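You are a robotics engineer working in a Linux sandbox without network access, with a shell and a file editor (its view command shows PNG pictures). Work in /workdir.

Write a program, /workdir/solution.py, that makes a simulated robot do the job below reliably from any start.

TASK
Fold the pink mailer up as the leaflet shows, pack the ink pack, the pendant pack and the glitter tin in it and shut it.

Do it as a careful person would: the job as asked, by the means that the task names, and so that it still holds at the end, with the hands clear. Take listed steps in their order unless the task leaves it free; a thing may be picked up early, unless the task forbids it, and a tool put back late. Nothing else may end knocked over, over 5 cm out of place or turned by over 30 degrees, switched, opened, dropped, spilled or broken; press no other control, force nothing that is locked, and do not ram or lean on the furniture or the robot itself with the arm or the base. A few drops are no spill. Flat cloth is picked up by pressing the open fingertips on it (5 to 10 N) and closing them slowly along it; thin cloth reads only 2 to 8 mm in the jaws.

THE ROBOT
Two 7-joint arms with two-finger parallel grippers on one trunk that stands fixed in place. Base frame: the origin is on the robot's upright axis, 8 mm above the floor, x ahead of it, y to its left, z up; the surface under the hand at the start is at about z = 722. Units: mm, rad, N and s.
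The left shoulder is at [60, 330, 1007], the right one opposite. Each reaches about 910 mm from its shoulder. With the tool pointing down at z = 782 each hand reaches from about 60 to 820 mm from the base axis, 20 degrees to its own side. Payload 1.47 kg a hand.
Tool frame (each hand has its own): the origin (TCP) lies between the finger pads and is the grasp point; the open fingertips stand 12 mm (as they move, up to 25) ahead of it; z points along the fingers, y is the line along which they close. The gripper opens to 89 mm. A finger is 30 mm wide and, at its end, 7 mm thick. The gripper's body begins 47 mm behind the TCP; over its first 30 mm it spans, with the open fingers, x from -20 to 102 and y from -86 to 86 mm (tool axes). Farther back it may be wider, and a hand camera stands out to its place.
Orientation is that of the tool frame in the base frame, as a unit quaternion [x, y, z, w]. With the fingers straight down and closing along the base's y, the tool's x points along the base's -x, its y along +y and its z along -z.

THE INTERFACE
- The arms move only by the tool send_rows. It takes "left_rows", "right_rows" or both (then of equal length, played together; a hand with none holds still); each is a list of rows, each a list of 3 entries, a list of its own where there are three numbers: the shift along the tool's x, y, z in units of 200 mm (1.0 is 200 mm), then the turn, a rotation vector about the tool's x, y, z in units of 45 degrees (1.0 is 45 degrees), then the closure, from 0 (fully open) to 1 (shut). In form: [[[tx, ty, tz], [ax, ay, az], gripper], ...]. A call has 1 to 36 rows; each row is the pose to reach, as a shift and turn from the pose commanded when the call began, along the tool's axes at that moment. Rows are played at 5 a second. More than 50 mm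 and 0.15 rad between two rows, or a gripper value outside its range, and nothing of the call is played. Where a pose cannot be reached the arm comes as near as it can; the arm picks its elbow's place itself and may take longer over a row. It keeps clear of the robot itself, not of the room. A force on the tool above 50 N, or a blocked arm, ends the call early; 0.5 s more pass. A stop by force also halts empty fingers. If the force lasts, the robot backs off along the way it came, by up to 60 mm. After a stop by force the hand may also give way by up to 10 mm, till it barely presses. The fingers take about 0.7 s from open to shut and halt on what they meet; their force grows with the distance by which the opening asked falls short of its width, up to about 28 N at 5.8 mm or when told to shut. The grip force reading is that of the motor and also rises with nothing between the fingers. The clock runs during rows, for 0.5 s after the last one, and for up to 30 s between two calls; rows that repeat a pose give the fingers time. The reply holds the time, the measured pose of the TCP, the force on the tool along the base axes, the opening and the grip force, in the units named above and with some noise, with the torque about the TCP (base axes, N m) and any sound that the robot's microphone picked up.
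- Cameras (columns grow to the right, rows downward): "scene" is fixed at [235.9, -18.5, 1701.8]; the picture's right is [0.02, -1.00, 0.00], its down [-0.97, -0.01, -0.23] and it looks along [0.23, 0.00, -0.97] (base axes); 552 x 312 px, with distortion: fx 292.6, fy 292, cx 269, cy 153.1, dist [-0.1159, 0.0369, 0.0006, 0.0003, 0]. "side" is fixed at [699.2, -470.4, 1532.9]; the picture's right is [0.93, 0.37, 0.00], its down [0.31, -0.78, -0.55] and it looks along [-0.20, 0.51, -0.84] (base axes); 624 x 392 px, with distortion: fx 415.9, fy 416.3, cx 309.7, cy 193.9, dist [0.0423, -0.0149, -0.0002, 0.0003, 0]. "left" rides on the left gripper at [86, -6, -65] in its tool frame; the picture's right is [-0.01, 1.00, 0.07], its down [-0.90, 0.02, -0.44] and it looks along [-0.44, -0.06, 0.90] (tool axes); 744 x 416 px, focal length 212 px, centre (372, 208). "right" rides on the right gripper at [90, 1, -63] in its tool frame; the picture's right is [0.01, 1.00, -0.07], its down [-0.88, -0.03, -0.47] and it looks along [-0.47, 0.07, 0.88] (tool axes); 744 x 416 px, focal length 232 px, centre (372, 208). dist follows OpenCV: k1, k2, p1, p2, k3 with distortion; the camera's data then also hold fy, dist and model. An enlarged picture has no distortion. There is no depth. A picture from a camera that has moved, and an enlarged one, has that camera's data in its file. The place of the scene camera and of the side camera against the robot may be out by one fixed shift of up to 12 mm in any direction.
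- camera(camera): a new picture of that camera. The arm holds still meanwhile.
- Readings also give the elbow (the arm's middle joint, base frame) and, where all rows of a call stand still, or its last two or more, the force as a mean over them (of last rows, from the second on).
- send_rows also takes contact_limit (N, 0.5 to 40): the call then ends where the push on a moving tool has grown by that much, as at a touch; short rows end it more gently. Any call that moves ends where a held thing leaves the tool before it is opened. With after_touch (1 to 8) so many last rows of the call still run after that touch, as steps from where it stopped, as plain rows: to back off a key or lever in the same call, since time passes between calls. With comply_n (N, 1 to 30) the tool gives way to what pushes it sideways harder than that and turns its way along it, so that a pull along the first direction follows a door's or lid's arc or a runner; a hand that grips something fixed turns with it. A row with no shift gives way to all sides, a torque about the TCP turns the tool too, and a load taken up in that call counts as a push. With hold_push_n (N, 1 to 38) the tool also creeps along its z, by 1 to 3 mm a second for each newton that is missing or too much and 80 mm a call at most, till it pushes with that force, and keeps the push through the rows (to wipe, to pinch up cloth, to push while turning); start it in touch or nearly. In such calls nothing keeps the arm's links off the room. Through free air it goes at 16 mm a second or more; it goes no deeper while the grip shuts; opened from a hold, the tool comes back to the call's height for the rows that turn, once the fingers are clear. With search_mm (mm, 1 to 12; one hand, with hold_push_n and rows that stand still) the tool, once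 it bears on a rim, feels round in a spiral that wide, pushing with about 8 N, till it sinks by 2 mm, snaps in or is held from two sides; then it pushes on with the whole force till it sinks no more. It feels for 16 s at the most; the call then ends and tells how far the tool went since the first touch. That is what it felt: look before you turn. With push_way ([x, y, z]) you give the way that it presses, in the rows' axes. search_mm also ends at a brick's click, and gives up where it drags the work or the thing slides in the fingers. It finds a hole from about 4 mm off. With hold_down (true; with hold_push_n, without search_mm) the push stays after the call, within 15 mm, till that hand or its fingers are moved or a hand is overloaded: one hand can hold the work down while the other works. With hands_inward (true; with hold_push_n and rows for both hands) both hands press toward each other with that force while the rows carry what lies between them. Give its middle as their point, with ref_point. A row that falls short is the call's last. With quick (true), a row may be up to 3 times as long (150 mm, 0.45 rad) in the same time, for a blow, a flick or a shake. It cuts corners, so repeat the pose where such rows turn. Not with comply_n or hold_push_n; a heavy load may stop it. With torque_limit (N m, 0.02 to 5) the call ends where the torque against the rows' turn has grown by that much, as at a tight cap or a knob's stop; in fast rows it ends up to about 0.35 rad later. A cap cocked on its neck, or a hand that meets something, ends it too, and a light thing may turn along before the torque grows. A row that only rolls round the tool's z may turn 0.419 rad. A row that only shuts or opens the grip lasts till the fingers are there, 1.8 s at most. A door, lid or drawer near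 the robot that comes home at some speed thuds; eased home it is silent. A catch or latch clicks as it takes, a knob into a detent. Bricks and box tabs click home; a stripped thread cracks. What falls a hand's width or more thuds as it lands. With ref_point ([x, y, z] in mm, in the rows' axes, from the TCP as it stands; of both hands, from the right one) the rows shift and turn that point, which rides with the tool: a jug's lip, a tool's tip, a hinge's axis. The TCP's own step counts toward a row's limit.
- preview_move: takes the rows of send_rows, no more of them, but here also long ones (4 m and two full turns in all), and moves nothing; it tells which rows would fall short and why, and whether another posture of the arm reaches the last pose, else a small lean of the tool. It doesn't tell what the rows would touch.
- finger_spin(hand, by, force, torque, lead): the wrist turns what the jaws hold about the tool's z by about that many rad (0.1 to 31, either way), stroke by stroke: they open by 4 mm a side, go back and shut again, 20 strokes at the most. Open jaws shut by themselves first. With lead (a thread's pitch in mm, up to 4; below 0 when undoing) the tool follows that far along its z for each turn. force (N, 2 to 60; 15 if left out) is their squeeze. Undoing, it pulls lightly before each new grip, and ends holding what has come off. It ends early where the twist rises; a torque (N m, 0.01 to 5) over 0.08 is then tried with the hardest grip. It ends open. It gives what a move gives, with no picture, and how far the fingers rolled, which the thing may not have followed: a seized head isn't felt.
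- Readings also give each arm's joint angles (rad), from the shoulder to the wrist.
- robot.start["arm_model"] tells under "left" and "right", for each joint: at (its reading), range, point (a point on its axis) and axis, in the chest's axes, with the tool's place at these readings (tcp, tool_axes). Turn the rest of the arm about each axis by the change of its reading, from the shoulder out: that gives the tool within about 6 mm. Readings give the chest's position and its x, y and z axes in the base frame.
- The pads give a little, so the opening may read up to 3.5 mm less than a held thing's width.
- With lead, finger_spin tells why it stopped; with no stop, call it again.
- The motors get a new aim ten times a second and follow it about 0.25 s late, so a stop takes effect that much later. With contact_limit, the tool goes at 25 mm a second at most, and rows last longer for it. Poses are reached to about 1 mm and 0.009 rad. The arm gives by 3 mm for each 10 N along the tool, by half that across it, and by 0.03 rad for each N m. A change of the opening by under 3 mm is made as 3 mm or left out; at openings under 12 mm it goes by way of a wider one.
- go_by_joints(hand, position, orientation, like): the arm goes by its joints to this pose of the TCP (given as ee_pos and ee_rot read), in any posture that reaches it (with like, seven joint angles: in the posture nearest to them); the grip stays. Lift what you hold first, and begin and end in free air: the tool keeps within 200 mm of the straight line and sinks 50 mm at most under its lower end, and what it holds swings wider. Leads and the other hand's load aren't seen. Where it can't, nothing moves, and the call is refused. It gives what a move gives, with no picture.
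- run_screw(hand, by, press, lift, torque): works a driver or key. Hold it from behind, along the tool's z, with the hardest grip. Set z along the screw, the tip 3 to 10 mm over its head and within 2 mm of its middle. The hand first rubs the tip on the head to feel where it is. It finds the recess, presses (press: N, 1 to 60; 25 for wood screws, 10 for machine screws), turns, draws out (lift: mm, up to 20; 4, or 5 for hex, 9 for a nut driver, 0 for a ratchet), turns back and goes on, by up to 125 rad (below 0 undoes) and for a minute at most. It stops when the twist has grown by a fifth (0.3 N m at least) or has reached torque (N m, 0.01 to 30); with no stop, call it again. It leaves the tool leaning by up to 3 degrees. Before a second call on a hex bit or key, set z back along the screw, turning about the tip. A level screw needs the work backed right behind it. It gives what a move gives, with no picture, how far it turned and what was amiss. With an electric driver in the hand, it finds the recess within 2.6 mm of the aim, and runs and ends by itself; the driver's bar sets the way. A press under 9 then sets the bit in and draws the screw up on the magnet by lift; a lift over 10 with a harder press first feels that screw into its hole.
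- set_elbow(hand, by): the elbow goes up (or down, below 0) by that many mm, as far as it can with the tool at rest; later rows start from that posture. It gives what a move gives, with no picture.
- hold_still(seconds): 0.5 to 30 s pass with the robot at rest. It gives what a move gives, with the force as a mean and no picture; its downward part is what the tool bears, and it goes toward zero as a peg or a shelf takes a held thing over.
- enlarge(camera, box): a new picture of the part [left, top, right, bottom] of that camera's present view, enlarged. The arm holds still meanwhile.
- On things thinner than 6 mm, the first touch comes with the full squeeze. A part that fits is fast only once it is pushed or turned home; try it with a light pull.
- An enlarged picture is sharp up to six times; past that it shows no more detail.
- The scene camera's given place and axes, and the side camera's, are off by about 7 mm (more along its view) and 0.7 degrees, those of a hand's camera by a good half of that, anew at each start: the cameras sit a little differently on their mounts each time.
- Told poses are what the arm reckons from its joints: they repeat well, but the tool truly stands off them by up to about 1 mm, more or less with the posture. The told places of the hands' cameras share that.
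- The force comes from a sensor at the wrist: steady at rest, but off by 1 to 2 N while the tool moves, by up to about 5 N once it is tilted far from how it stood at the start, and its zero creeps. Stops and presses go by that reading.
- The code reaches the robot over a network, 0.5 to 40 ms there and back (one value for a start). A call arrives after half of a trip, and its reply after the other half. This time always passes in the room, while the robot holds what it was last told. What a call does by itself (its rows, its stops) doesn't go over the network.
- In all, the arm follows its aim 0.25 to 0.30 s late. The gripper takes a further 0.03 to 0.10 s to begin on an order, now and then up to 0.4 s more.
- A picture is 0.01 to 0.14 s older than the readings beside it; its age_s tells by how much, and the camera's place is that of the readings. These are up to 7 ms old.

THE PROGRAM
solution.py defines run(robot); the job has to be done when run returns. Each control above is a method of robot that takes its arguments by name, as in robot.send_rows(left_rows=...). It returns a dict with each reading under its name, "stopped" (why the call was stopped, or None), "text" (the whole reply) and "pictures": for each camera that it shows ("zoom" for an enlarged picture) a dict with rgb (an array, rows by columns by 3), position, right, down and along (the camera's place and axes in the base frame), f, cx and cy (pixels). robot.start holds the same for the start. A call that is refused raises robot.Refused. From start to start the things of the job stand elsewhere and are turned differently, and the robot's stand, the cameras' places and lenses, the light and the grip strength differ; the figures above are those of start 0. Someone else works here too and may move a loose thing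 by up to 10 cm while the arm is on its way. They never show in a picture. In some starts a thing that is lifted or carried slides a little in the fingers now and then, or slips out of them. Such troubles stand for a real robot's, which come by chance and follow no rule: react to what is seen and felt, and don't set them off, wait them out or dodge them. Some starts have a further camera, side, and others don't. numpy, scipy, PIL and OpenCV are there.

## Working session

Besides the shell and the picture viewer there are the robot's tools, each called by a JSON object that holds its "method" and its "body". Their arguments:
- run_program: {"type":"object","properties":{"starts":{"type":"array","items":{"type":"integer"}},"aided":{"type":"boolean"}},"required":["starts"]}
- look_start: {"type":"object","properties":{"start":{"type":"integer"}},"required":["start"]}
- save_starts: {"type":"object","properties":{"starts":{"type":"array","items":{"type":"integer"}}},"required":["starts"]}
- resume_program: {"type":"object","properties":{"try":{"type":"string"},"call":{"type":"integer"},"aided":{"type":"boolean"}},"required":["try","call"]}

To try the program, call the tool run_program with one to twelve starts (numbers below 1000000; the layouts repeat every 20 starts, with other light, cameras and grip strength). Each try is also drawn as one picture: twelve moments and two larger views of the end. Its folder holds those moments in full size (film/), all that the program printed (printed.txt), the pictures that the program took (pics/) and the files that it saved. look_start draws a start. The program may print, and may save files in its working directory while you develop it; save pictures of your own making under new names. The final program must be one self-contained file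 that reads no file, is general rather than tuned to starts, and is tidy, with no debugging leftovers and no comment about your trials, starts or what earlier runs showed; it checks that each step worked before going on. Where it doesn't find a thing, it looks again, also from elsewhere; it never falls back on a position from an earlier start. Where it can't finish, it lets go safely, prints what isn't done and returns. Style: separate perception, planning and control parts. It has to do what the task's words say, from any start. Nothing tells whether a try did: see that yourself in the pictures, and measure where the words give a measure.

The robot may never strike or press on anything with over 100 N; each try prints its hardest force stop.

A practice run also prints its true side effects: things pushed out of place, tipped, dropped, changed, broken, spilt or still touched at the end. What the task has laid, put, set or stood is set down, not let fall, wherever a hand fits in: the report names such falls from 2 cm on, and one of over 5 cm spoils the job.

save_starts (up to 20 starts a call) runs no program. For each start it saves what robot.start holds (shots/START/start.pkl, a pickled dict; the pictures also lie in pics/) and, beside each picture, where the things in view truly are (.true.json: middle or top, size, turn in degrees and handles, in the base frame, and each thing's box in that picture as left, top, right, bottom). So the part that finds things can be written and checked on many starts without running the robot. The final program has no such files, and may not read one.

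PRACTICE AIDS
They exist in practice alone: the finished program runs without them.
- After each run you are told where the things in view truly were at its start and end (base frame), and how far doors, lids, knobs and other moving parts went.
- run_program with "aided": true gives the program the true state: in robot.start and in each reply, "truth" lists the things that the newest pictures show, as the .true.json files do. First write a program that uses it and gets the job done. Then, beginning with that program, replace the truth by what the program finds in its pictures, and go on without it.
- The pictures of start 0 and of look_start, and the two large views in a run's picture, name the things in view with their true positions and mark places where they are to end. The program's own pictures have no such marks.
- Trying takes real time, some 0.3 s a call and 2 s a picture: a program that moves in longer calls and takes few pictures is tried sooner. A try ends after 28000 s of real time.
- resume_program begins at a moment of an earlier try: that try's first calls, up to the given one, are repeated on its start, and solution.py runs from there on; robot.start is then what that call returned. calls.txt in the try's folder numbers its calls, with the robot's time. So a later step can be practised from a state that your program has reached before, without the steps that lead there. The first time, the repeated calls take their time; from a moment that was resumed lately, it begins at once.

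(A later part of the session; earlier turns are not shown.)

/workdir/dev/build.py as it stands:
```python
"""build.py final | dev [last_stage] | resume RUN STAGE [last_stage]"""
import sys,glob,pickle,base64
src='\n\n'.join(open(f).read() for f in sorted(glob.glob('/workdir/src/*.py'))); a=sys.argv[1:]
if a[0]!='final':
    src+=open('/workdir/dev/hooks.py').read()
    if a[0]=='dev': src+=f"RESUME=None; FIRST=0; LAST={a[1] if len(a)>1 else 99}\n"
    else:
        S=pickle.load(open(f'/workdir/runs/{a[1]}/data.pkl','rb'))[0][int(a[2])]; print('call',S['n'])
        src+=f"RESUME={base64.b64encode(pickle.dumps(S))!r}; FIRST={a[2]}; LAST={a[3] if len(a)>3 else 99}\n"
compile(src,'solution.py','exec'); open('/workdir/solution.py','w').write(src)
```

View /workdir/v/r344.png

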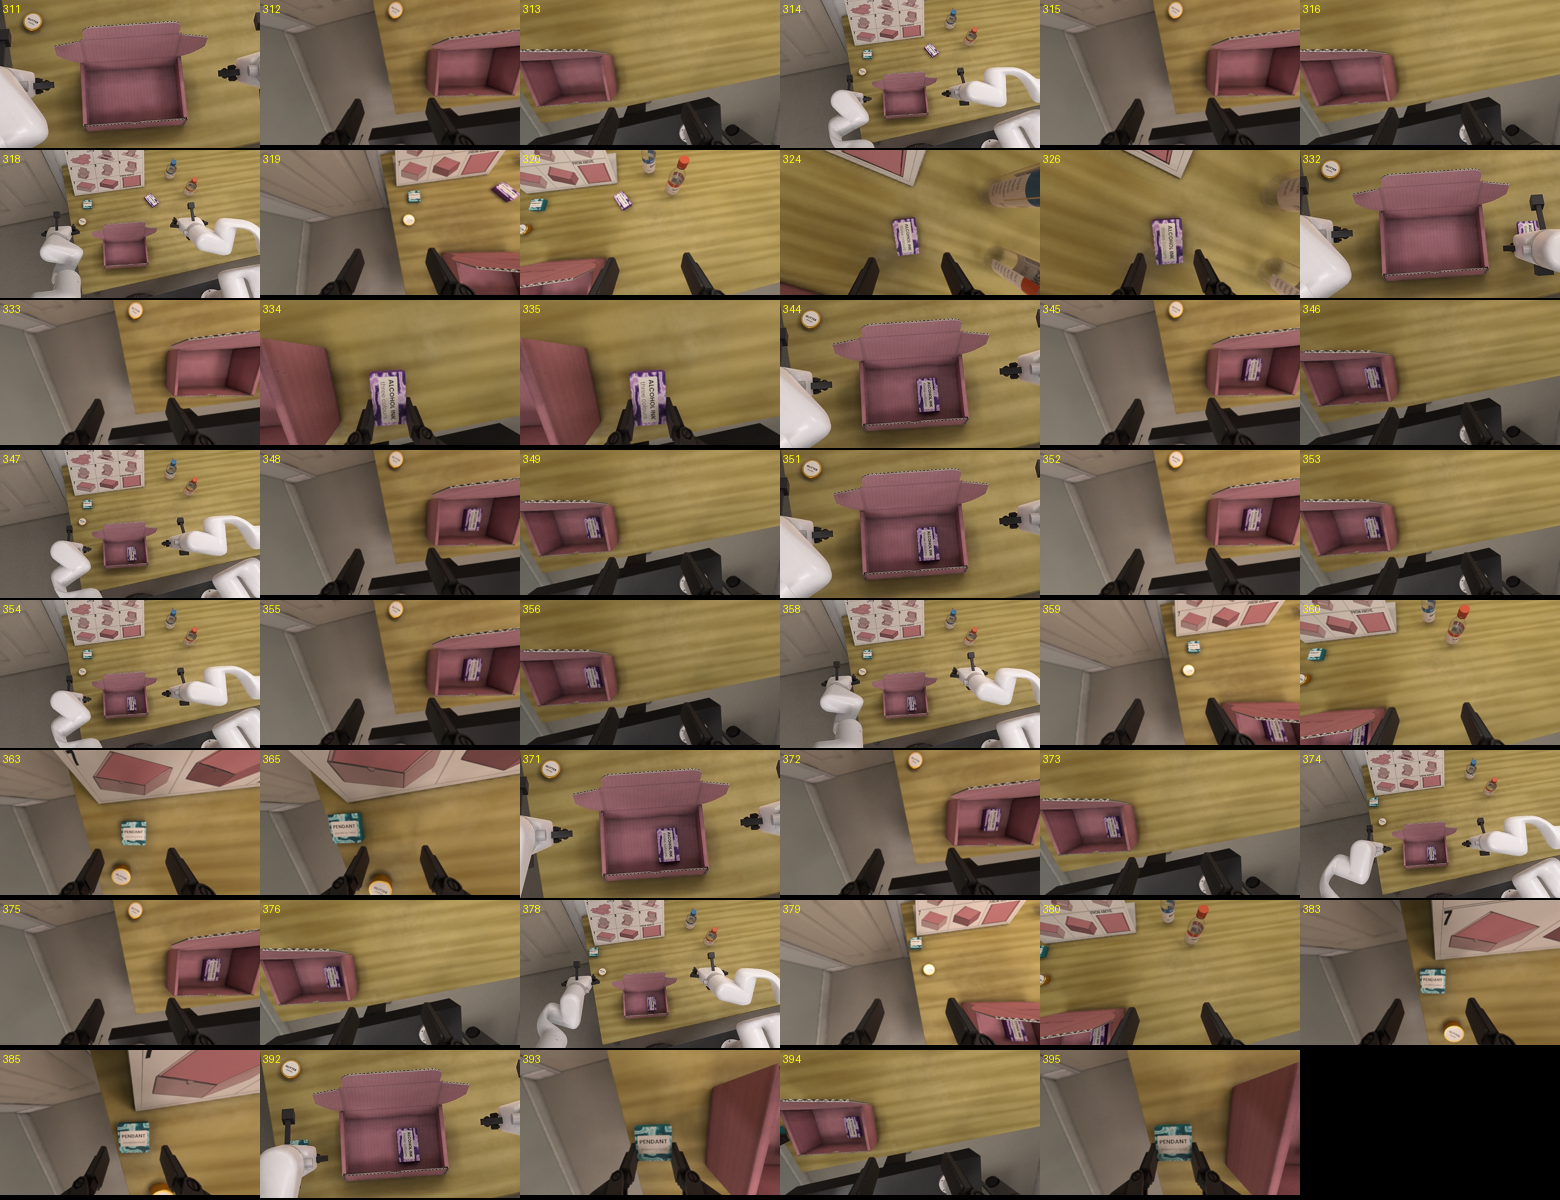

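View /workdir/v/r352.png

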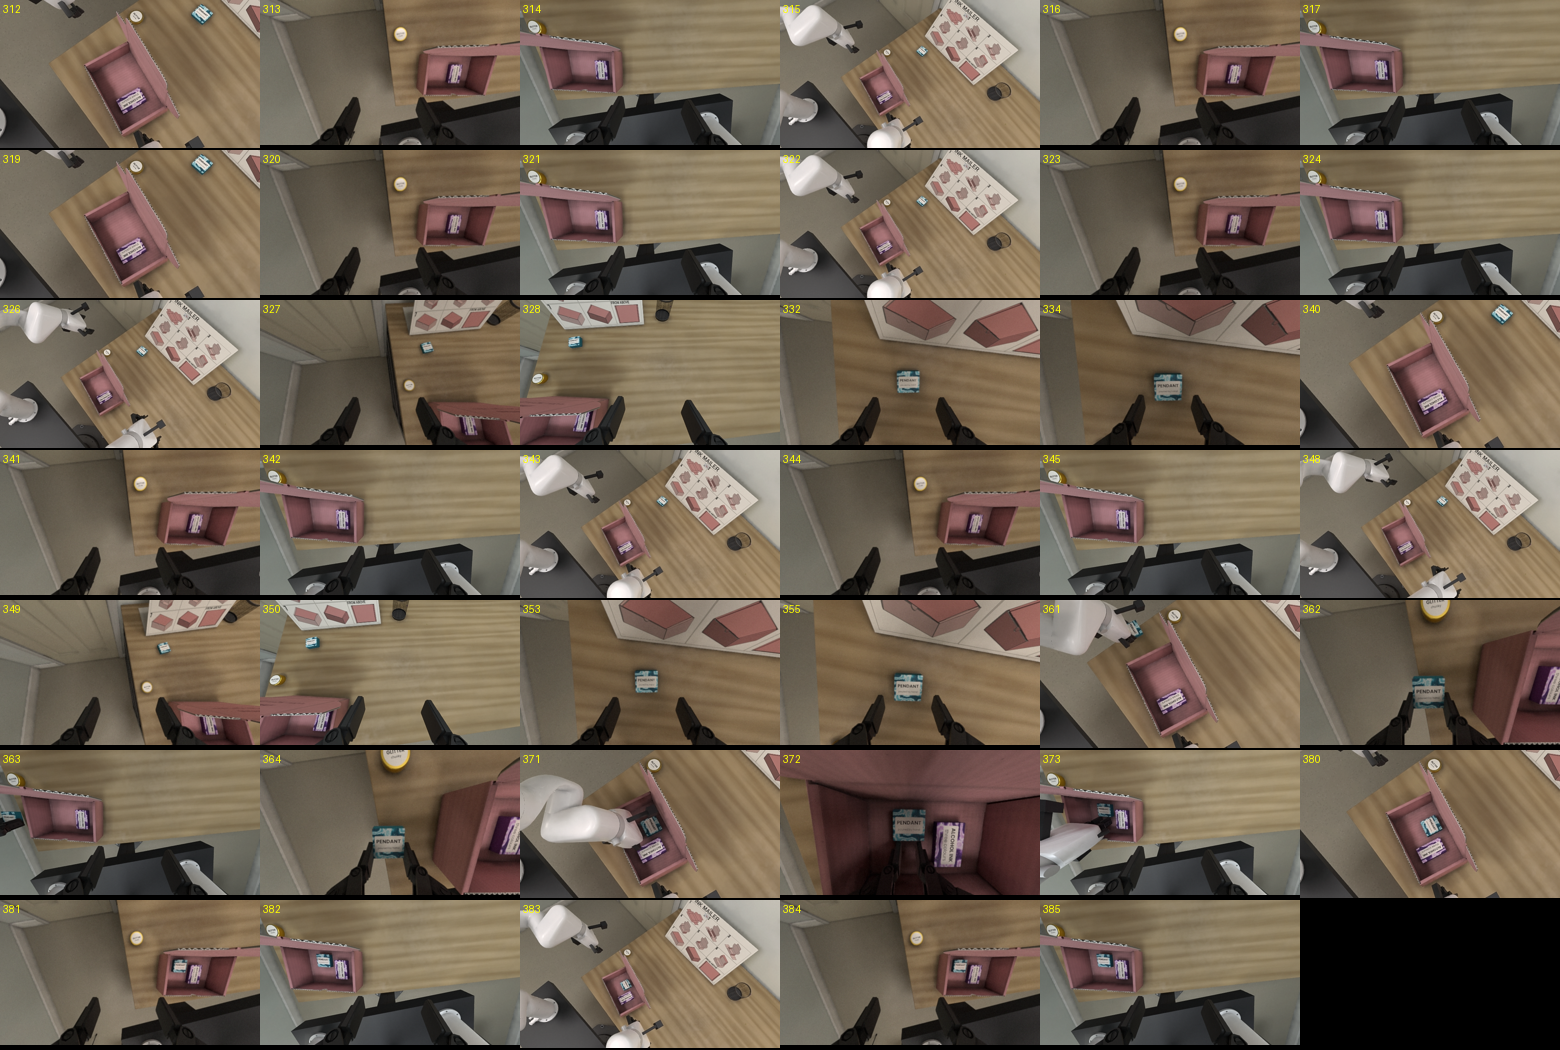

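View /workdir/v/r344a.png

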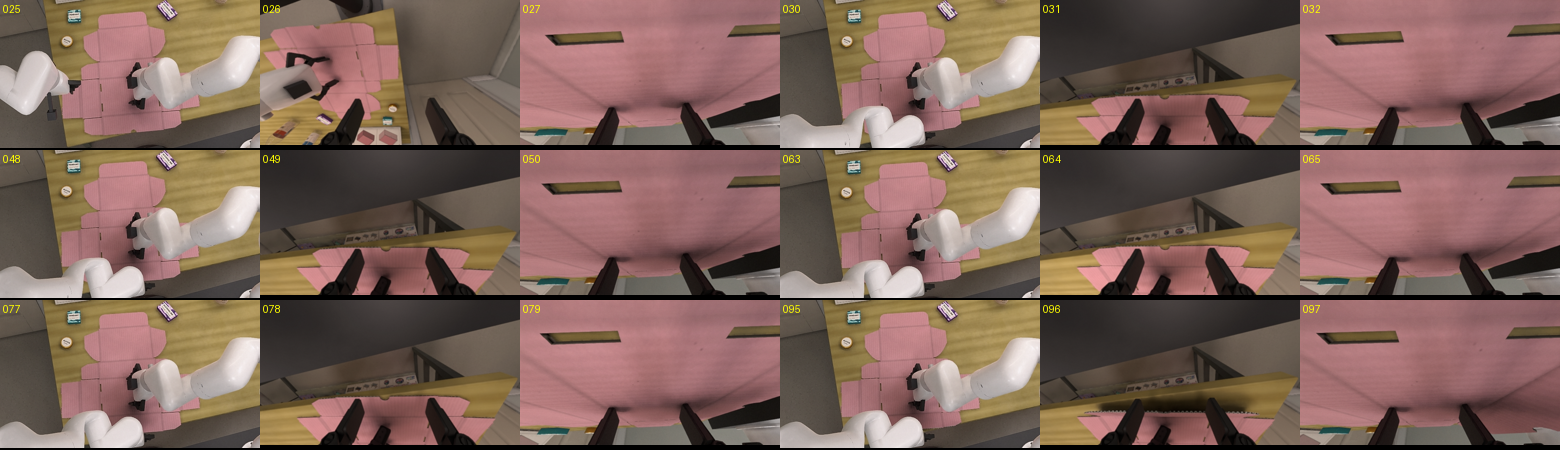

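```bash
cd /workdir && cp solution.py final_073.py && grep -n "def edge_pose" -A32 src/30_planning.py && cat dev/hooks.py && python3 dev/build.py dev 1
```

```text
75:def edge_pose(finger, inward, height, tilt, yaw):
76-    """Open jaws with the narrow side of one finger (-1 the far one, 1 the near one) at the front edge."""
77-    axes = turn(W, yaw) @ lean(-180, tilt)
78-    corner = axes @ lean(-180).T @ (FINGER, finger * 47.5, setback(OPEN))
79-    return Pose(vec(inward - 139, 20 + finger * 47.5, height) - corner, axes, OPEN)
80-
81-
82-def edge_lift(edge, push):
83-    """The far finger drags the edge up till the near one can slip under it; then both raise it."""
84-    def inward(height, share=1.0):
85-        return edge + push * share + WALL - np.sqrt(WALL ** 2 - height ** 2)
86-
87-    drag = [edge_pose(-1, inward(height), height, height * 0.7 - 2, 4) for height in steps(0, 12, 1)]
88-    slip = [edge_pose(-1, inward(12), 12, 6.4, 0), edge_pose(1, inward(12), 1.4, 6.4, -3),
89-            edge_pose(1, inward(14), 3, 0, -3), edge_pose(1, inward(14), 3, 0, 0)]
90-    rise = [edge_pose(1, inward(WALL * sin(angle), 0.5), WALL * sin(angle) - 11, 0, 0) for angle in steps(20, 60, 4)]
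91-    return drag, slip, rise
92-
93-
94-def front_wall_push(angle):
95-    reach = ramp(angle, (20, 62), (70, 52))
96-    point, normal = spot("front", -FLOOR_U - reach, 25, {"front": angle})
97-    return Pose(point + normal * CARD / 2 - (15, 0, 4), lean(0, 10, 15), 0)
98-
99-
100-FRONT_GRIP = at(-FLOOR_U, 45, 38, lean(90, 20), 0)
101-FRONT_HOLD = moved(FRONT_GRIP, w=-2)      # presses the mailer on the table
102-GRIP_TILT = 0.2                           # the share of the floor's swing by which the hand turns along
103-
104-
105-def floor_swing(angle):
106-    """The gripped front wall carries the floor up round the back crease."""
107-    tilt = turn(V, angle * GRIP_TILT)


# ---- dev hooks
import pickle, base64, traceback, time, inspect
LOG=open('log.txt','w'); QLOG=open('q.txt','w')
def log(*a): print(*a,file=LOG,flush=True)
f1=lambda v: ','.join('%.1f'%a for a in v)
f0=lambda v: ','.join('%.0f'%a for a in v)
TRUE={'front wall':'front','back wall':'back','lid':'lid','tuck flap':'flap'}
for _h in HANDS: TRUE|={f'{_h} {a}':f'{_h} {b}' for a,b in(('front ear',)*2,('back ear',)*2,('outer wall','outer'),('wall top','ledge'),('inner wall','inner'),('lid wing','wing'))}
SH={v:''.join(w[0] for w in k.split()).upper() for k,v in TRUE.items()}
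class Spy:
    def __init__(s,robot,n=0,start=None):
        s.r,s.n,s.T,s.Refused,s.D=robot,n,{},robot.Refused,[]; s.start=dict(robot.start); s.P=[]
        if start: s.start['pictures']={c:dict(p,rgb=np.zeros(p['rgb'],np.uint8)) for c,p in start.items()}
    def __getattr__(s,name):
        def call(**k):
            s.n+=1; r=getattr(s.r,name)(**k)
            if 'left_joint angles' in r: print(s.n,where(),*r['left_joint angles'],*r['right_joint angles'],file=QLOG,flush=True)
            if name=='send_rows': s.last=r
            for t in r.get('truth') or []: s.T[t['name'].replace('pink mailer ','')]=t
            return r
        return call
def where():
    return next((f.function for f in inspect.stack(0)[2:] if hasattr(Job,f.function) and f.function not in('both','look','insist')),'')
def _play(self,hands,rows,options,_f=Rig.play):
    try: return _f(self,hands,rows,options)
    finally:
        r=self.robot.last; extra=[l for l in r['text'].split('\n') if not l.startswith(('time_s','left_','right_','chest','stopped in','left joints allow','right joints allow'))]
        st=r['stopped'] or ''; st='TOUCH' if 'as much as was asked' in st else st.replace('the held thing left the tool; the commanded pose is now the measured one','LEFT')[:120]
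        for h,p in zip(hands,rows[-1]):
            e=h.reached.tip-h.to_own(p).tip
            log(f"  #{self.robot.n} {where()} {h.name[0]}",f0(h.reached.tip),*(['e',f1(e)] if abs(e).max()>1.5 else []),'F',f0(h.force),*(['gap',h.reading('finger_gap')] if .5<h.reading('finger_gap')<88 else []),*(['q7=%.0f'%np.degrees(h.reading('joint angles')[6]),'el',f0(h.reading('elbow'))] if abs(h.reading('joint angles')[6])>2.85 else []),*(['oF',f0(h.other.force)] if abs(h.other.force).max()>3 else []),st,' '.join(extra)[:200])
Rig.play=_play
def _view(self,name,points=None,_f=Job.view):
    v=_f(self,name,points); v.n=self.robot.n; return v
Job.view=_view
def report(job,tag):
    T=job.robot.T; m=job.mailer; out=[]
    if 'pink mailer' in T:
        t=T['pink mailer']; out=['err',f1(-m.local(vec(*t['centre']))[:2]),'%.1f'%wrap(m.yaw-t['yaw']-90,180)]
    tr={TRUE[k]:t.get('now') for k,t in T.items() if k in TRUE}
    log(f'#{job.robot.n} LOOK {tag}',f0(m.origin),'%.1f'%m.yaw,*out,*[f"{SH[k]}={b:.0f}"+(f"/{tr[k]:.0f}" if tr.get(k) is not None else '') for k,b in m.bends.items() if k in SH and (k in job.exp or k=='back' and 30<b<85 or abs(b-(b if tr.get(k) is None else tr[k]))>(15 if 'ear' in k or 'ledge' in k else 5.5))])
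def slim(v): return dict(cam=v.camera.name,n=v.n,parts=v.robot_parts,pic=dict(position=v.position,right=v.axes[:,0],down=v.axes[:,1],along=v.axes[:,2],f=v.f,cx=v.centre[0]+.5,cy=v.centre[1]+.5))
def _views(self,expected=None,_f=Job.views):
    self.vs=_f(self,expected); return self.vs
Job.views=_views
mstate=lambda m:(m.origin,m.yaw,dict(m.bends))
def _look(self,expected=None,*a,_f=Job.look,**k):
    self.robot.T.clear(); before=mstate(self.mailer); self.exp=expected or {}
    try: return _f(self,expected,*a,**k)
    finally:
        report(self,where()+' c%.2f'%confidence(self.vs,self.mailer))
        self.robot.D.append(dict(n=self.robot.n,where=where(),before=before,expected=self.exp,after=mstate(self.mailer),views=[slim(v) for v in self.vs],truth=dict(self.robot.T)))
Job.look=_look
def _cal(views,m,hs,_f=calibrate):
    r=_f(views,m,hs); log('  CAL',*['%.2f'%confidence([v],r) for v in views]); return r
calibrate=_cal
def _spot(views,thing,middle,reach,cell,_f=spot_thing):
    view=views[0]; s=_f(views,thing,middle,reach,cell); t=SPY[0].T.get(thing.name)
    SPY[0].P.append(dict(views=[slim(v) for v in views],thing=thing.name,middle=middle,reach=reach,cell=cell,truth=t))
    log(f'  SPOT {view.n} {view.camera.name}{len(views)} {thing.name} {s.score:.2f}',*(['err',f1((s.foot-t['centre'])[:2]),'%.0f'%wrap(s.yaw-t['yaw'],thing.period)] if t else [f0(s.foot)])); return s
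spot_thing=_spot; SPY=[]
def _stages(self,_f=Job.stages):
    def wrapped(i,name,fn):
        def go():
            log(f'== {i} {name} call {self.robot.n} t={self.rig.readings["time_s"]} first={self.first.name}')
            STATES[i]=dict(n=self.robot.n,m=mstate(self.mailer),first=self.first.name,cams={k:dict(vars(c)) for k,c in self.cameras.items()},aims={k:tuple(h.aim) for k,h in self.rig.hands.items()},
                readings={k:v for k,v in self.rig.readings.items() if k not in('pictures','truth','arm_model')},start={c:dict(p,rgb=p['rgb'].shape) for c,p in self.robot.start['pictures'].items()})
            if i>=LAST: raise SystemExit
            try: fn()
            except Exception: log(traceback.format_exc()[-600:]); raise
            if i==0: self.exp={}; report(self,'survey'); log('  ',self.robot.T.get('pink mailer',{}).get('foot_top_z'),*[f1(c.error) for c in self.cameras.values()])
        return name,go
    if RESUME:
        S=RESUME; self.rig.frame=Mailer(*S['m']); self.first=self.rig.hands[S['first']]; self.second=self.first.other
        for k,c in S['cams'].items(): vars(self.cameras[k]).update(c)
        for k,a in S['aims'].items(): self.rig.hands[k].aim=Pose(*a)
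    return [wrapped(i,*s) for i,s in enumerate(_f(self)) if i>=FIRST]
Job.stages=_stages
STATES={}
def run(robot,_f=run):
    global RESUME
    RESUME=RESUME and pickle.loads(base64.b64decode(RESUME))
    spy=Spy(robot,RESUME['n'],RESUME['start']) if RESUME else Spy(robot)
    SPY.append(spy)
    if RESUME: spy.start|=RESUME['readings']
    if RESUME: Rig.__init__=lambda self,robot,_f=Rig.__init__:(_f(self,robot),setattr(self,'readings',dict(robot.start)),robot.start.update({h+'_joint angles':[1,-.3,-.5,2.1,-.2,1.3,-2.6] for h in HANDS}))[0]
    try: _f(spy)
    except SystemExit: pass
    except Exception: log(traceback.format_exc()[-600:])
    pickle.dump(spy.P,open('spots.pkl','wb')); pickle.dump((STATES,spy.D),open('data.pkl','wb'))
```

```bash
cd /workdir && cat src/40_control.py
```

```text
# ======================================================================== control

class Hand:
    """One arm, commanded in the mailer's frame with v toward its own side."""

    def __init__(self, rig, name):
        self.rig, self.name, self.mirror = rig, name, np.diag((1.0, SIDE[name], 1))
        self.aim = self.measured()

    def reading(self, name):
        return self.rig.readings[f"{self.name}_{name}"]

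    def measured(self):
        axes = Rotation.from_quat(self.reading("ee_rot")).as_matrix()
        gap = float(np.clip(self.reading("finger_gap"), 0, OPEN))
        return Pose(self.reading("ee_pos") + axes[:, 2] * TIP, axes, gap)

    def to_base(self, pose):
        frame = self.rig.frame
        return Pose(frame.world(self.mirror @ pose.tip), frame.axes @ self.mirror @ pose.axes @ self.mirror, pose.gap)

    def to_own(self, pose):
        frame = self.rig.frame
        return Pose(self.mirror @ frame.local(pose.tip), self.mirror @ frame.axes.T @ pose.axes @ self.mirror, pose.gap)

    def locate(self, sighting):
        """A seen thing's place and turn."""
        frame = self.rig.frame
        return (self.mirror @ frame.local(sighting.foot))[:2], (sighting.yaw - frame.yaw) * SIDE[self.name]

    def route(self, poses):
        """The poses in the base frame, each with its gap."""
        route = [self.aim]
        for pose in poses:
            route.append(self.to_base(pose._replace(gap=route[-1].gap) if pose.gap is None else pose))
        return route[1:]

    @property
    def pose(self):
        return self.to_own(self.aim)

    @property
    def reached(self):
        return self.to_own(self.measured())

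    @property
    def force(self):
        return self.mirror @ self.rig.frame.axes.T @ self.reading("wrist_force")

    @property
    def is_holding(self):
        """Whether one of the things keeps the jaws apart."""
        return self.reached.gap > max(30, self.aim.gap + 4)

    @property
    def grips_card(self):
        return self.aim.gap < CARD / 2 < self.reached.gap

    @property
    def shoulder(self):
        start = self.rig.robot.start
        point = np.add(start["chest position"], start["arm_model"][self.name]["point"][0])
        return self.mirror @ self.rig.frame.local(point)

    @property
    def other(self):
        return self.rig.hands[OTHER[self.name]]

    def trust_reading(self, share=1.0):
        """Takes the measured pose as the commanded one, as the robot does after a stop."""
        self.aim = between(self.aim, self.measured()._replace(gap=self.aim.gap), share)

    def go(self, *poses, **options):
        return self.rig.move({self: poses}, **options)

    def carry(self, *poses, **options):
        """Moves gripped card; tells whether it has stayed in the jaws."""
        self.go(*poses, carrier=self, **options)
        return self.grips_card

    def touch(self, pose, force):
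        """Feels its way to the pose; tells whether it met something."""
        return self.go(pose, step=2, contact_limit=force)

    def press(self, force, poses=None):
        """Pushes straight down, and goes on doing so while the other hand works."""
        down = -self.aim.axes[2]
        self.go(*(poses or [self.pose] * 3), hold_push_n=force, hold_down=True, push_way=down.tolist())

    def pin(self, pose, force, brace=0):
        """Presses the card on the table without dragging it sideways."""
        self.go(moved(pose, w=20), moved(pose, w=1))
        self.press(force)
        ease = (self.force - U * brace) / 2
        self.press(force, [moved(self.pose, *ease[:2] * share) for share in (0.5, 1, 1)])

    def rise(self, height):
        self.trust_reading()
        top = moved(self.pose, w=height)
        self.go(moved(self.pose, w=22), step=8)
        self.trust_reading()
        self.go(top)

    def close_on(self, width):
        self.go(*(moved(self.pose, gap=gap) for gap in (width + 8, *[width - 12] * 3)))

    def ease_jaws(self):
        self.go(*[moved(self.pose, gap=self.reached.gap + 6)] * 2)

    def set_down(self):
        """Lowers a held thing till it stands and lets go; tells whether it stayed in the jaws till then."""
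        self.touch(moved(self.pose, w=2 - self.pose.tip[2]), 3)
        was_holding = self.is_holding
        self.ease_jaws()
        return was_holding

    def about_trunk(self, pose):
        """A pose that is given in the base frame, with y toward the hand's own side."""
        return self.to_own(Pose(self.mirror @ pose.tip, self.mirror @ pose.axes @ self.mirror, pose.gap))

    def take_posture(self, pose):
        """Goes near the pose by the joints, in the posture for which all moves are planned, if the arm can."""
        for shift in (0, 40, -40):
            goal = self.to_base(moved(pose, u=shift, w=abs(shift)))
            with suppress(self.rig.robot.Refused):
                self.rig.readings = self.rig.robot.go_by_joints(
                    hand=self.name, position=(goal.tip - goal.axes[:, 2] * TIP).tolist(),
                    orientation=Rotation.from_matrix(goal.axes).as_quat().tolist(), like=POSTURE)
                self.trust_reading()
                return
        self.go(pose, remedies=0)

    def make_room(self, attempt, joint_at_end):
        """Changes the arms' postures after a pose was out of reach, in another way at each attempt."""
        here = self.pose
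        if attempt == 0 and joint_at_end and is_free_above(here, BLANK.bent(self.rig.frame.bends), self.mirror):
            self.take_posture(self.about_trunk(STRAIGHT_WRIST))
            self.go(moved(resting(0), w=120), moved(here, w=OVER_LID - here.tip[2]), here, remedies=0)
        else:
            hand, shift = ((self, 250), (self.other, 250), (self, -90), (self, 250))[attempt]
            with suppress(self.rig.robot.Refused):
                self.rig.readings = self.rig.robot.set_elbow(hand=hand.name, by=shift)

    def unwind(self):
        """Turns a wrist back that has flipped over, since that shortens the arm's reach."""
        if self.reading("joint angles")[5] < 0:
            self.go(moved(self.pose, w=120), self.about_trunk(STRAIGHT_WRIST))
            self.take_posture(self.pose)
            self.go(moved(resting(0), w=120))

    def back_off(self, gap, distance):
        self.go(*[moved(self.pose, gap=gap)] * 2)
        self.go(moved(self.pose, back=distance), step=15)

    def withdraw(self):
        """Lets go of whatever is held and backs away."""
        self.trust_reading()
        if self.is_holding:
            self.set_down()
        self.back_off(min(OPEN, self.reached.gap + 12), 110)


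def between(first, last, share):
    twist = Rotation.from_matrix(first.axes.T @ last.axes).as_rotvec()
    return Pose(first.tip + (last.tip - first.tip) * share,
                first.axes @ Rotation.from_rotvec(twist * share).as_matrix(),
                first.gap + (last.gap - first.gap) * share)


def change(first, last):
    """The TCP's shift and turn from one pose to another, in the first one's axes."""
    shift = last.tip - first.tip - (last.axes[:, 2] - first.axes[:, 2]) * TIP
    return first.axes.T @ shift, Rotation.from_matrix(first.axes.T @ last.axes).as_rotvec(degrees=True)


def spaced(firsts, goals, step, swing):
    """Rows that lead hands from their first poses through the goals, within these limits a row."""
    rows = []
    for lasts in goals:
        legs = list(zip(firsts, lasts))
        count = max(int(np.max(np.linalg.norm(change(*leg), axis=1) / (step, swing))) + 1 for leg in legs)
        rows += [[between(*leg, (i + 1) / count) for leg in legs] for i in range(count)]
        firsts = lasts
    return rows


def as_row(origin, pose):
    shift, twist = change(origin, pose)
    return [(shift / 200).tolist(), (twist / 45).tolist(), float(np.clip(1 - pose.gap / OPEN, 0, 1))]


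class Rig:
    """Both arms."""
    ROWS = 36

    def __init__(self, robot):
        self.robot, self.readings, self.frame = robot, robot.start, BLANK
        self.hands = {name: Hand(self, name) for name in HANDS}
        self.clicks = 0

    def bodies(self):
        """The hands as convex bodies in the base frame."""
        poses = [hand.measured() for hand in self.hands.values()]
        return [block_points(block) @ pose.axes.T + pose.tip for pose in poses for block in hand_blocks(pose.gap)]

    def move(self, paths, step=40, swing=8, remedies=4, carrier=None, **options):
        """Leads hands through equally many poses each; tells whether a touch or a slip ended that early."""
        hands, remedies, jolted = list(paths), list(range(remedies)), False
        rows = list(zip(*(hand.route(poses) for hand, poses in paths.items())))
        while rows:
            rows, stopped_before = spaced([hand.aim for hand in hands], rows, step, swing), self.readings["stopped"]
            played, stop, short = self.play(hands, rows[:self.ROWS], options)
            if carrier and not carrier.grips_card:
                return True
            if "held thing left" in stop:      # springy card does that; the steps check their grips
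                played -= not stopped_before
            elif stop and "contact_limit" in options:
                return True
            elif stop and not jolted:          # card that snaps past an edge jolts the hand once
                played, step, swing, jolted = played - 1, min(step, 2), 1, True
            elif stop or (short and not remedies):
                raise Trouble(stop or short[0])
            elif short:
                self.hands[short[1]].make_room(remedies.pop(0), "at its end" in short[0])
                played -= 1
            rows = rows[played:]
        if jolted and max(np.linalg.norm(hand.force) for hand in hands) > 30 + options.get("hold_push_n", 0):
            raise Trouble("something is in a hand's way")
        return False

    def play(self, hands, rows, options):
        """Sends one call; tells in which row it ended, what stopped it and which hand fell short."""
        gaps = [hand.aim.gap for hand in hands]
        reply = self.readings = self.robot.send_rows(**options, **{
            f"{hand.name}_rows": [as_row(hand.aim, row[i]) for row in rows] for i, hand in enumerate(hands)})
        self.clicks += reply["text"].partition("heard")[2].count("click")
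        stop = reply["stopped"] or ""
        short = re.search(r"(left|right) hand out of reach.*", reply["text"])
        row = re.search(r"row (\d+)", stop or (short[0] if short else ""))
        played = min(int(row[1]), len(rows)) if row else len(rows)
        for hand, poses, gap in zip(hands, zip(*rows[:played]), gaps):
            hand.aim = poses[-1]
            if "hold_push_n" in options or max(pose.gap for pose in poses) > gap + 1:
                hand.trust_reading()
            elif np.linalg.norm(hand.force) < 3:
                hand.trust_reading(0.5)
        for hand in self.hands.values():
            if stop or (short and short[1] == hand.name):
                hand.trust_reading()
        return played, stop, short
```

{"method": "run_program", "body": {"starts": [344,4], "aided": true}}

```text
start 344: the program ran to its end; ended at 26 s after 18 calls; force stops 0; side effects: none; picture: runs/074_start344/film.png
truly, at the start (base frame, mm): pink mailer middle [388.0, 39.0, 727.0], turned -99.0 degrees; ink pack middle [688.0, -196.0, 735.0], turned -159.0 degrees; pink mailer inside top [392.0, 39.0, 729.0], turned -99.0 degrees; pendant pack middle [757.0, 174.0, 734.0], turned -101.0 degrees; glitter tin middle [656.0, 224.0, 734.0], turned -130.0 degrees; pink mailer left inner wall middle [424.0, 258.0, 727.0], turned to 0.0 degrees (shut 90.0, open 0.0); pink mailer left wall top middle [418.0, 222.0, 727.0], turned to 0.0 degrees (shut 90.0, open 0.0); pink mailer left outer wall middle [412.0, 185.0, 727.0], turned to 0.0 degrees (shut 90.0, open 0.0); pink mailer left back ear middle [514.0, 163.0, 727.0], turned to 0.0 degrees (shut 90.0, open 0.0); pink mailer right back ear middle [468.0, -118.0, 727.0], turned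 to 0.0 degrees (shut 90.0, open 0.0); pink mailer right wall top middle [359.0, -143.0, 727.0], turned to 0.0 degrees (shut 90.0, open 0.0); pink mailer right outer wall middle [365.0, -106.0, 727.0], turned to 0.0 degrees (shut 90.0, open 0.0); pink mailer right inner wall middle [353.0, -179.0, 727.0], turned to 0.0 degrees (shut 90.0, open 0.0); pink mailer left front ear middle [309.0, 197.0, 727.0], turned to -0.0 degrees (shut 90.0, open 0.0); pink mailer right lid wing middle [576.0, -121.0, 727.0], turned to 0.0 degrees (shut 90.0, open 0.0); pink mailer left lid wing middle [618.0, 131.0, 727.0], turned to 0.0 degrees (shut 90.0, open 0.0)
truly, at the end (base frame, mm): pink mailer middle [389.0, 39.0, 727.0], turned -99.0 degrees; ink pack middle [688.0, -196.0, 735.0], turned -159.0 degrees; pink mailer inside top [392.0, 39.0, 729.0], turned -99.0 degrees; pendant pack middle [757.0, 174.0, 734.0], turned -101.0 degrees; glitter tin middle [656.0, 224.0, 734.0], turned -130.0 degrees; pink mailer back wall middle [493.0, 22.0, 727.0], turned to -0.0 degrees (shut 90.0, open 0.0); pink mailer front wall middle [285.0, 56.0, 728.0], turned to 0.0 degrees (shut 90.0, open 0.0); pink mailer right outer wall middle [365.0, -106.0, 728.0], turned to 0.0 degrees (shut 90.0, open 0.0); pink mailer right back ear middle [468.0, -118.0, 728.0], turned to 0.0 degrees (shut 90.0, open 0.0); pink mailer left outer wall middle [412.0, 185.0, 728.0], turned to 0.0 degrees (shut 90.0, open 0.0); pink mailer right wall top middle [359.0, -143.0, 728.0], turned to -0.0 degrees (shut 90.0, open 0.0); pink mailer right front ear middle [263.0, -84.0, 728.0], turned to 0.0 degrees (shut 90.0, open 0.0); pink mailer left back ear middle [514.0, 163.0, 728.0], turned to 0.0 degrees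 (shut 90.0, open 0.0); pink mailer lid middle [595.0, 6.0, 727.0], turned to -0.0 degrees (shut 90.0, open 0.0); pink mailer left front ear middle [309.0, 197.0, 728.0], turned to 0.0 degrees (shut 90.0, open 0.0); pink mailer left inner wall middle [424.0, 258.0, 728.0], turned to -0.0 degrees (shut 90.0, open 0.0)
truly, parts that move: pink mailer left inner wall turns from 90 (shut) to 0 (open) degrees: 0 at the start, 0 to 0 on the way, -0 at the end; pink mailer left wall top turns from 90 (shut) to 0 (open) degrees: 0 at the start, 0 to 0 on the way, 0 at the end; pink mailer left outer wall turns from 90 (shut) to 0 (open) degrees: 0 at the start, 0 to 0 on the way, 0 at the end; pink mailer left back ear turns from 90 (shut) to 0 (open) degrees: 0 at the start, 0 to 0 on the way, 0 at the end; pink mailer right back ear turns from 90 (shut) to 0 (open) degrees: 0 at the start, 0 to 0 on the way, 0 at the end; pink mailer right wall top turns from 90 (shut) to 0 (open) degrees: 0 at the start, 0 to 0 on the way, -0 at the end; pink mailer right outer wall turns from 90 (shut) to 0 (open) degrees: 0 at the start, 0 to 0 on the way, 0 at the end; pink mailer right inner wall turns from 90 (shut) to 0 (open) degrees: 0 at the start, 0 to 0 on the way, -0 at the end

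start 4: the program ran to its end; ended at 27 s after 18 calls; force stops 0; side effects: none; picture: runs/074_start4/film.png
truly, at the start (base frame, mm): pink mailer middle [388.0, 39.0, 727.0], turned -99.0 degrees; ink pack middle [688.0, -196.0, 735.0], turned -159.0 degrees; pink mailer inside top [392.0, 39.0, 729.0], turned -99.0 degrees; pendant pack middle [757.0, 174.0, 734.0], turned -101.0 degrees; glitter tin middle [656.0, 224.0, 734.0], turned -130.0 degrees; pink mailer left wall top middle [418.0, 222.0, 727.0], turned to 0.0 degrees (shut 90.0, open 0.0); pink mailer left outer wall middle [412.0, 185.0, 727.0], turned to 0.0 degrees (shut 90.0, open 0.0); pink mailer left inner wall middle [424.0, 258.0, 727.0], turned to 0.0 degrees (shut 90.0, open 0.0); pink mailer left front ear middle [309.0, 197.0, 727.0], turned to -0.0 degrees (shut 90.0, open 0.0); pink mailer right back ear middle [468.0, -118.0, 727.0], turned to 0.0 degrees (shut 90.0, open 0.0); pink mailer left back ear middle [514.0, 163.0, 727.0], turned to 0.0 degrees (shut 90.0, open 0.0); pink mailer right wall top middle [359.0, -143.0, 727.0], turned to 0.0 degrees (shut 90.0, open 0.0); pink mailer right inner wall middle [353.0, -179.0, 727.0], turned to 0.0 degrees (shut 90.0, open 0.0); pink mailer right outer wall middle [365.0, -106.0, 727.0], turned to 0.0 degrees (shut 90.0, open 0.0); pink mailer right lid wing middle [576.0, -121.0, 727.0], turned to 0.0 degrees (shut 90.0, open 0.0); pink mailer front wall middle [285.0, 56.0, 727.0], turned to 0.0 degrees (shut 90.0, open 0.0)
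truly, at the end (base frame, mm): pink mailer middle [389.0, 39.0, 727.0], turned -99.0 degrees; ink pack middle [688.0, -196.0, 735.0], turned -159.0 degrees; pink mailer inside top [392.0, 39.0, 729.0], turned -99.0 degrees; pendant pack middle [757.0, 174.0, 734.0], turned -101.0 degrees; glitter tin middle [656.0, 224.0, 734.0], turned -130.0 degrees; pink mailer back wall middle [493.0, 22.0, 727.0], turned to -0.0 degrees (shut 90.0, open 0.0); pink mailer front wall middle [285.0, 56.0, 728.0], turned to 0.0 degrees (shut 90.0, open 0.0); pink mailer right outer wall middle [365.0, -106.0, 728.0], turned to 0.0 degrees (shut 90.0, open 0.0); pink mailer right back ear middle [468.0, -118.0, 728.0], turned to 0.0 degrees (shut 90.0, open 0.0); pink mailer right wall top middle [359.0, -143.0, 728.0], turned to -0.0 degrees (shut 90.0, open 0.0); pink mailer left outer wall middle [412.0, 185.0, 728.0], turned to 0.0 degrees (shut 90.0, open 0.0); pink mailer right front ear middle [263.0, -84.0, 728.0], turned to -0.0 degrees (shut 90.0, open 0.0); pink mailer left back ear middle [514.0, 163.0, 728.0], turned to 0.0 degrees (shut 90.0, open 0.0); pink mailer lid middle [595.0, 6.0, 727.0], turned to 0.0 degrees (shut 90.0, open 0.0); pink mailer right inner wall middle [353.0, -179.0, 727.0], turned to -0.0 degrees (shut 90.0, open 0.0); pink mailer left front ear middle [309.0, 197.0, 728.0], turned to 0.0 degrees (shut 90.0, open 0.0)
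truly, parts that move: pink mailer left wall top turns from 90 (shut) to 0 (open) degrees: 0 at the start, 0 to 0 on the way, 0 at the end; pink mailer left outer wall turns from 90 (shut) to 0 (open) degrees: 0 at the start, 0 to 0 on the way, 0 at the end; pink mailer left inner wall turns from 90 (shut) to 0 (open) degrees: 0 at the start, 0 to 0 on the way, 0 at the end; pink mailer left front ear turns from 90 (shut) to 0 (open) degrees: -0 at the start, -0 to -0 on the way, 0 at the end; pink mailer right back ear turns from 90 (shut) to 0 (open) degrees: 0 at the start, 0 to 0 on the way, 0 at the end; pink mailer left back ear turns from 90 (shut) to 0 (open) degrees: 0 at the start, 0 to 0 on the way, 0 at the end; pink mailer right wall top turns from 90 (shut) to 0 (open) degrees: 0 at the start, 0 to 0 on the way, -0 at the end; pink mailer right inner wall turns from 90 (shut) to 0 (open) degrees: 0 at the start, 0 to 0 on the way, -0 at the end
```

```bash
cd /workdir && python3 dev/build.py dev 2 && for f in runs/0[4-7]*/log.txt; do n=$(grep -c "LOOK lift_front_edge" $f); [ $n -gt 0 ] && echo "$n $(dirname $f | xargs basename)"; done | sort -n | awk '{c[$1]++; if($1>1) l[$1]=l[$1]" "$2} END{for(k in c) print k, c[k], l[k]}'; python3 - <<'E'
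import glob
for d in sorted(glob.glob('runs/057_*')+glob.glob('runs/05[89]_*')+glob.glob('runs/063_*')+glob.glob('runs/06[78]_*')+glob.glob('runs/07[23]_*')):
    L=[l.split()[3][0] for l in open(d+'/calls.txt')]
    import itertools
    g=[(k,len(list(v))) for k,v in itertools.groupby(L)]
    s=[n for k,n in g if k=='s'][:10]
    print(d[5:],s)
E
```

```text
1 84 
057_start300 [1, 1, 7, 1, 14, 8, 3, 7, 2, 5]
057_start301 [1, 1, 7, 1, 14, 8, 3, 7, 2, 6]
057_start302 [1, 1, 7, 1, 13, 8, 3, 7, 2, 5]
057_start303 [1, 1, 7, 1, 13, 8, 3, 7, 2, 5]
057_start304 [1, 1, 7, 1, 11, 7, 3, 7, 2, 5]
057_start305 [1, 1, 7, 1, 13, 8, 3, 7, 2, 5]
057_start318 [1, 1, 7, 1, 13, 7, 3, 7, 2, 5]
057_start319 [1, 1, 7, 1, 14, 8, 3, 7, 2, 5]
058_start301 [1, 1, 7, 1, 14, 8, 3, 7, 2, 5]
059_start301 [1, 1, 7, 1, 14, 8, 3, 7, 2, 1]
063_start306 [1, 1, 7, 1, 16, 8, 3, 7, 2, 6]
063_start307 [1, 1, 7, 1, 15, 8, 3, 7, 2, 6]
063_start308 [1, 1, 7, 1, 12, 8, 3, 7, 2, 6]
063_start309 [1, 1, 7, 1, 13, 8, 3, 7, 2, 6]
063_start310 [1, 1, 7, 1, 13, 8, 3, 7, 2, 6]
063_start311 [1, 1, 7, 1, 13, 8, 3, 7, 2, 6]
063_start312 [1, 1, 7, 1, 12, 8, 3, 7, 2, 6]
063_start313 [1, 1, 7, 1, 13, 7, 3, 7, 2, 6]
063_start314 [1, 1, 7, 1, 14, 8, 3, 7, 2, 6]
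063_start315 [1, 1, 7, 1, 15, 8, 3, 7, 2, 6]
063_start316 [1, 1, 7, 1, 12, 7, 3, 7, 2, 6]
063_start317 [1, 1, 1, 1, 1, 21]
067_start320 [1, 1, 7, 1, 13, 7, 3, 7, 2, 6]
067_start321 [1, 1, 7, 1, 14, 8, 3, 7, 2, 6]
067_start322 [1, 1, 7, 1, 14, 8, 3, 7, 2, 6]
067_start323 [1, 1, 7, 1, 16, 8, 3, 7, 2, 6]
067_start324 [1, 1, 7, 1, 12, 7, 3, 7, 2, 6]
067_start325 [1, 1, 7, 1, 14, 8, 3, 7, 2, 6]
067_start326 [1, 1, 7, 1, 14, 7, 3, 7, 2, 6]
067_start327 [1, 1, 7, 1, 14, 8, 3, 7, 2, 6]
067_start328 [1, 1, 7, 1, 14, 8, 3, 7, 2, 6]
067_start329 [1, 1, 7, 1, 14, 8, 3, 7, 2, 6]
067_start330 [1, 1, 7, 1, 13, 7, 3, 7, 2, 6]
067_start331 [1, 1, 7, 1, 15, 8, 3, 7, 2, 6]
068_start332 [1, 1, 7, 1, 13, 8, 3, 7, 2, 6]
068_start333 [1, 1, 7, 1, 12, 8, 3, 7, 2, 6]
068_start334 [1, 1, 7, 1, 15, 8, 3, 7, 2, 6]
068_start335 [1, 1, 7, 1, 13, 7, 3, 7, 2, 6]
068_start336 [1, 1, 7, 1, 13, 8, 3, 7, 2, 6]
068_start337 [1, 1, 7, 1, 14, 8, 3, 7, 2, 6]
068_start338 [1, 1, 7, 1, 12, 8, 7, 7, 2, 6]
068_start339 [1, 1, 7, 1, 14, 8, 3, 7, 2, 6]
072_start340 [1, 1, 7, 1, 12, 7, 3, 7, 2, 6]
072_start341 [1, 1, 7, 1, 15, 8, 3, 7, 2, 6]
072_start342 [1, 1, 7, 1, 14, 8, 3, 7, 2, 6]
072_start343 [1, 1, 7, 1, 13, 8, 3, 7, 2, 6]
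072_start344 [1, 1, 7, 1, 12, 9, 8, 13, 8, 3]
072_start345 [1, 1, 7, 1, 13, 8, 3, 7, 2, 6]
072_start346 [1, 1, 7, 1, 12, 8, 3, 7, 2, 6]
072_start347 [1, 1, 7, 1, 14, 7, 3, 7, 2, 6]
072_start348 [1, 1, 7, 1, 14, 8, 3, 7, 2, 6]
072_start349 [1, 1, 7, 1, 14, 8, 3, 7, 2, 6]
072_start350 [1, 1, 7, 1, 14, 8, 3, 7, 2, 6]
072_start351 [1, 1, 7, 1, 15, 8, 3, 7, 2, 6]
073_start352 [1, 1, 7, 1, 12, 7, 3, 7, 2, 6]
073_start353 [1, 1, 7, 1, 14, 8, 3, 7, 2, 6]
073_start354 [1, 1, 7, 1, 13, 8, 3, 7, 2, 6]
073_start355 [1, 1, 7, 1, 12, 8, 3, 7, 2, 6]
073_start356 [1, 1, 7, 1, 13, 7, 3, 7, 2, 6]
073_start357 [1, 1, 7, 1, 14, 8, 3, 7, 2, 6]
073_start358 [1, 1, 7, 1, 13, 7, 7, 7, 2, 6]
073_start359 [1, 1, 7, 1, 14, 8, 3, 7, 2, 6]
```

{"method": "run_program", "body": {"starts": [344], "aided": true}}

```text
start 344: the program ran to its end; ended at 87 s after 63 calls; force stops 0; side effects: none; picture: runs/075_start344/film.png
truly, at the start (base frame, mm): pink mailer middle [388.0, 39.0, 727.0], turned -99.0 degrees; ink pack middle [688.0, -196.0, 735.0], turned -159.0 degrees; pink mailer inside top [392.0, 39.0, 729.0], turned -99.0 degrees; pendant pack middle [757.0, 174.0, 734.0], turned -101.0 degrees; glitter tin middle [656.0, 224.0, 734.0], turned -130.0 degrees; pink mailer left inner wall middle [424.0, 258.0, 727.0], turned to 0.0 degrees (shut 90.0, open 0.0); pink mailer left wall top middle [418.0, 222.0, 727.0], turned to 0.0 degrees (shut 90.0, open 0.0); pink mailer left outer wall middle [412.0, 185.0, 727.0], turned to 0.0 degrees (shut 90.0, open 0.0); pink mailer left back ear middle [514.0, 163.0, 727.0], turned to 0.0 degrees (shut 90.0, open 0.0); pink mailer right back ear middle [468.0, -118.0, 727.0], turned to 0.0 degrees (shut 90.0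, open 0.0); pink mailer right wall top middle [359.0, -143.0, 727.0], turned to 0.0 degrees (shut 90.0, open 0.0); pink mailer right outer wall middle [365.0, -106.0, 727.0], turned to 0.0 degrees (shut 90.0, open 0.0); pink mailer right inner wall middle [353.0, -179.0, 727.0], turned to 0.0 degrees (shut 90.0, open 0.0); pink mailer left front ear middle [309.0, 197.0, 727.0], turned to -0.0 degrees (shut 90.0, open 0.0); pink mailer right lid wing middle [576.0, -121.0, 727.0], turned to 0.0 degrees (shut 90.0, open 0.0); pink mailer left lid wing middle [618.0, 131.0, 727.0], turned to 0.0 degrees (shut 90.0, open 0.0)
truly, at the end (base frame, mm): pink mailer middle [383.0, 38.0, 727.0], turned -99.0 degrees; ink pack middle [688.0, -196.0, 735.0], turned -159.0 degrees; pink mailer inside top [387.0, 37.0, 729.0], turned -99.0 degrees; pendant pack middle [757.0, 174.0, 734.0], turned -101.0 degrees; glitter tin middle [656.0, 224.0, 734.0], turned -130.0 degrees; pink mailer left inner wall middle [418.0, 257.0, 728.0], turned to -0.0 degrees (shut 90.0, open 0.0); pink mailer right inner wall middle [349.0, -181.0, 728.0], turned to -0.0 degrees (shut 90.0, open 0.0); pink mailer left wall top middle [412.0, 221.0, 728.0], turned to -0.0 degrees (shut 90.0, open 0.0); pink mailer right wall top middle [355.0, -145.0, 728.0], turned to 0.0 degrees (shut 90.0, open 0.0); pink mailer left front ear middle [323.0, 191.0, 758.0], turned to -1.9 degrees (shut 90.0, open 0.0); pink mailer right front ear middle [279.0, -90.0, 758.0], turned to -1.9 degrees (shut 90.0, open 0.0); pink mailer left outer wall middle [406.0, 184.0, 728.0], turned to 0.0 degrees (shut 90.0, open 0.0); pink mailer right outer wall middle [361.0, -108.0, 728.0], turned to 0.0 degrees (shut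 90.0, open 0.0); pink mailer left back ear middle [508.0, 163.0, 728.0], turned to 0.0 degrees (shut 90.0, open 0.0); pink mailer right back ear middle [464.0, -119.0, 728.0], turned to 0.0 degrees (shut 90.0, open 0.0); pink mailer front wall middle [302.0, 51.0, 759.0], turned to 70.9 degrees (shut 90.0, open 0.0)
truly, parts that move: pink mailer left inner wall turns from 90 (shut) to 0 (open) degrees: 0 at the start, 0 to 0 on the way, -0 at the end; pink mailer left wall top turns from 90 (shut) to 0 (open) degrees: 0 at the start, 0 to 0 on the way, -0 at the end; pink mailer left outer wall turns from 90 (shut) to 0 (open) degrees: 0 at the start, 0 to 0 on the way, 0 at the end; pink mailer left back ear turns from 90 (shut) to 0 (open) degrees: 0 at the start, 0 to 0 on the way, 0 at the end; pink mailer right back ear turns from 90 (shut) to 0 (open) degrees: 0 at the start, 0 to 0 on the way, 0 at the end; pink mailer right wall top turns from 90 (shut) to 0 (open) degrees: 0 at the start, 0 to 0 on the way, 0 at the end; pink mailer right outer wall turns from 90 (shut) to 0 (open) degrees: 0 at the start, 0 to 0 on the way, 0 at the end; pink mailer right inner wall turns from 90 (shut) to 0 (open) degrees: 0 at the start, 0 to 0 on the way, -0 at the end
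```

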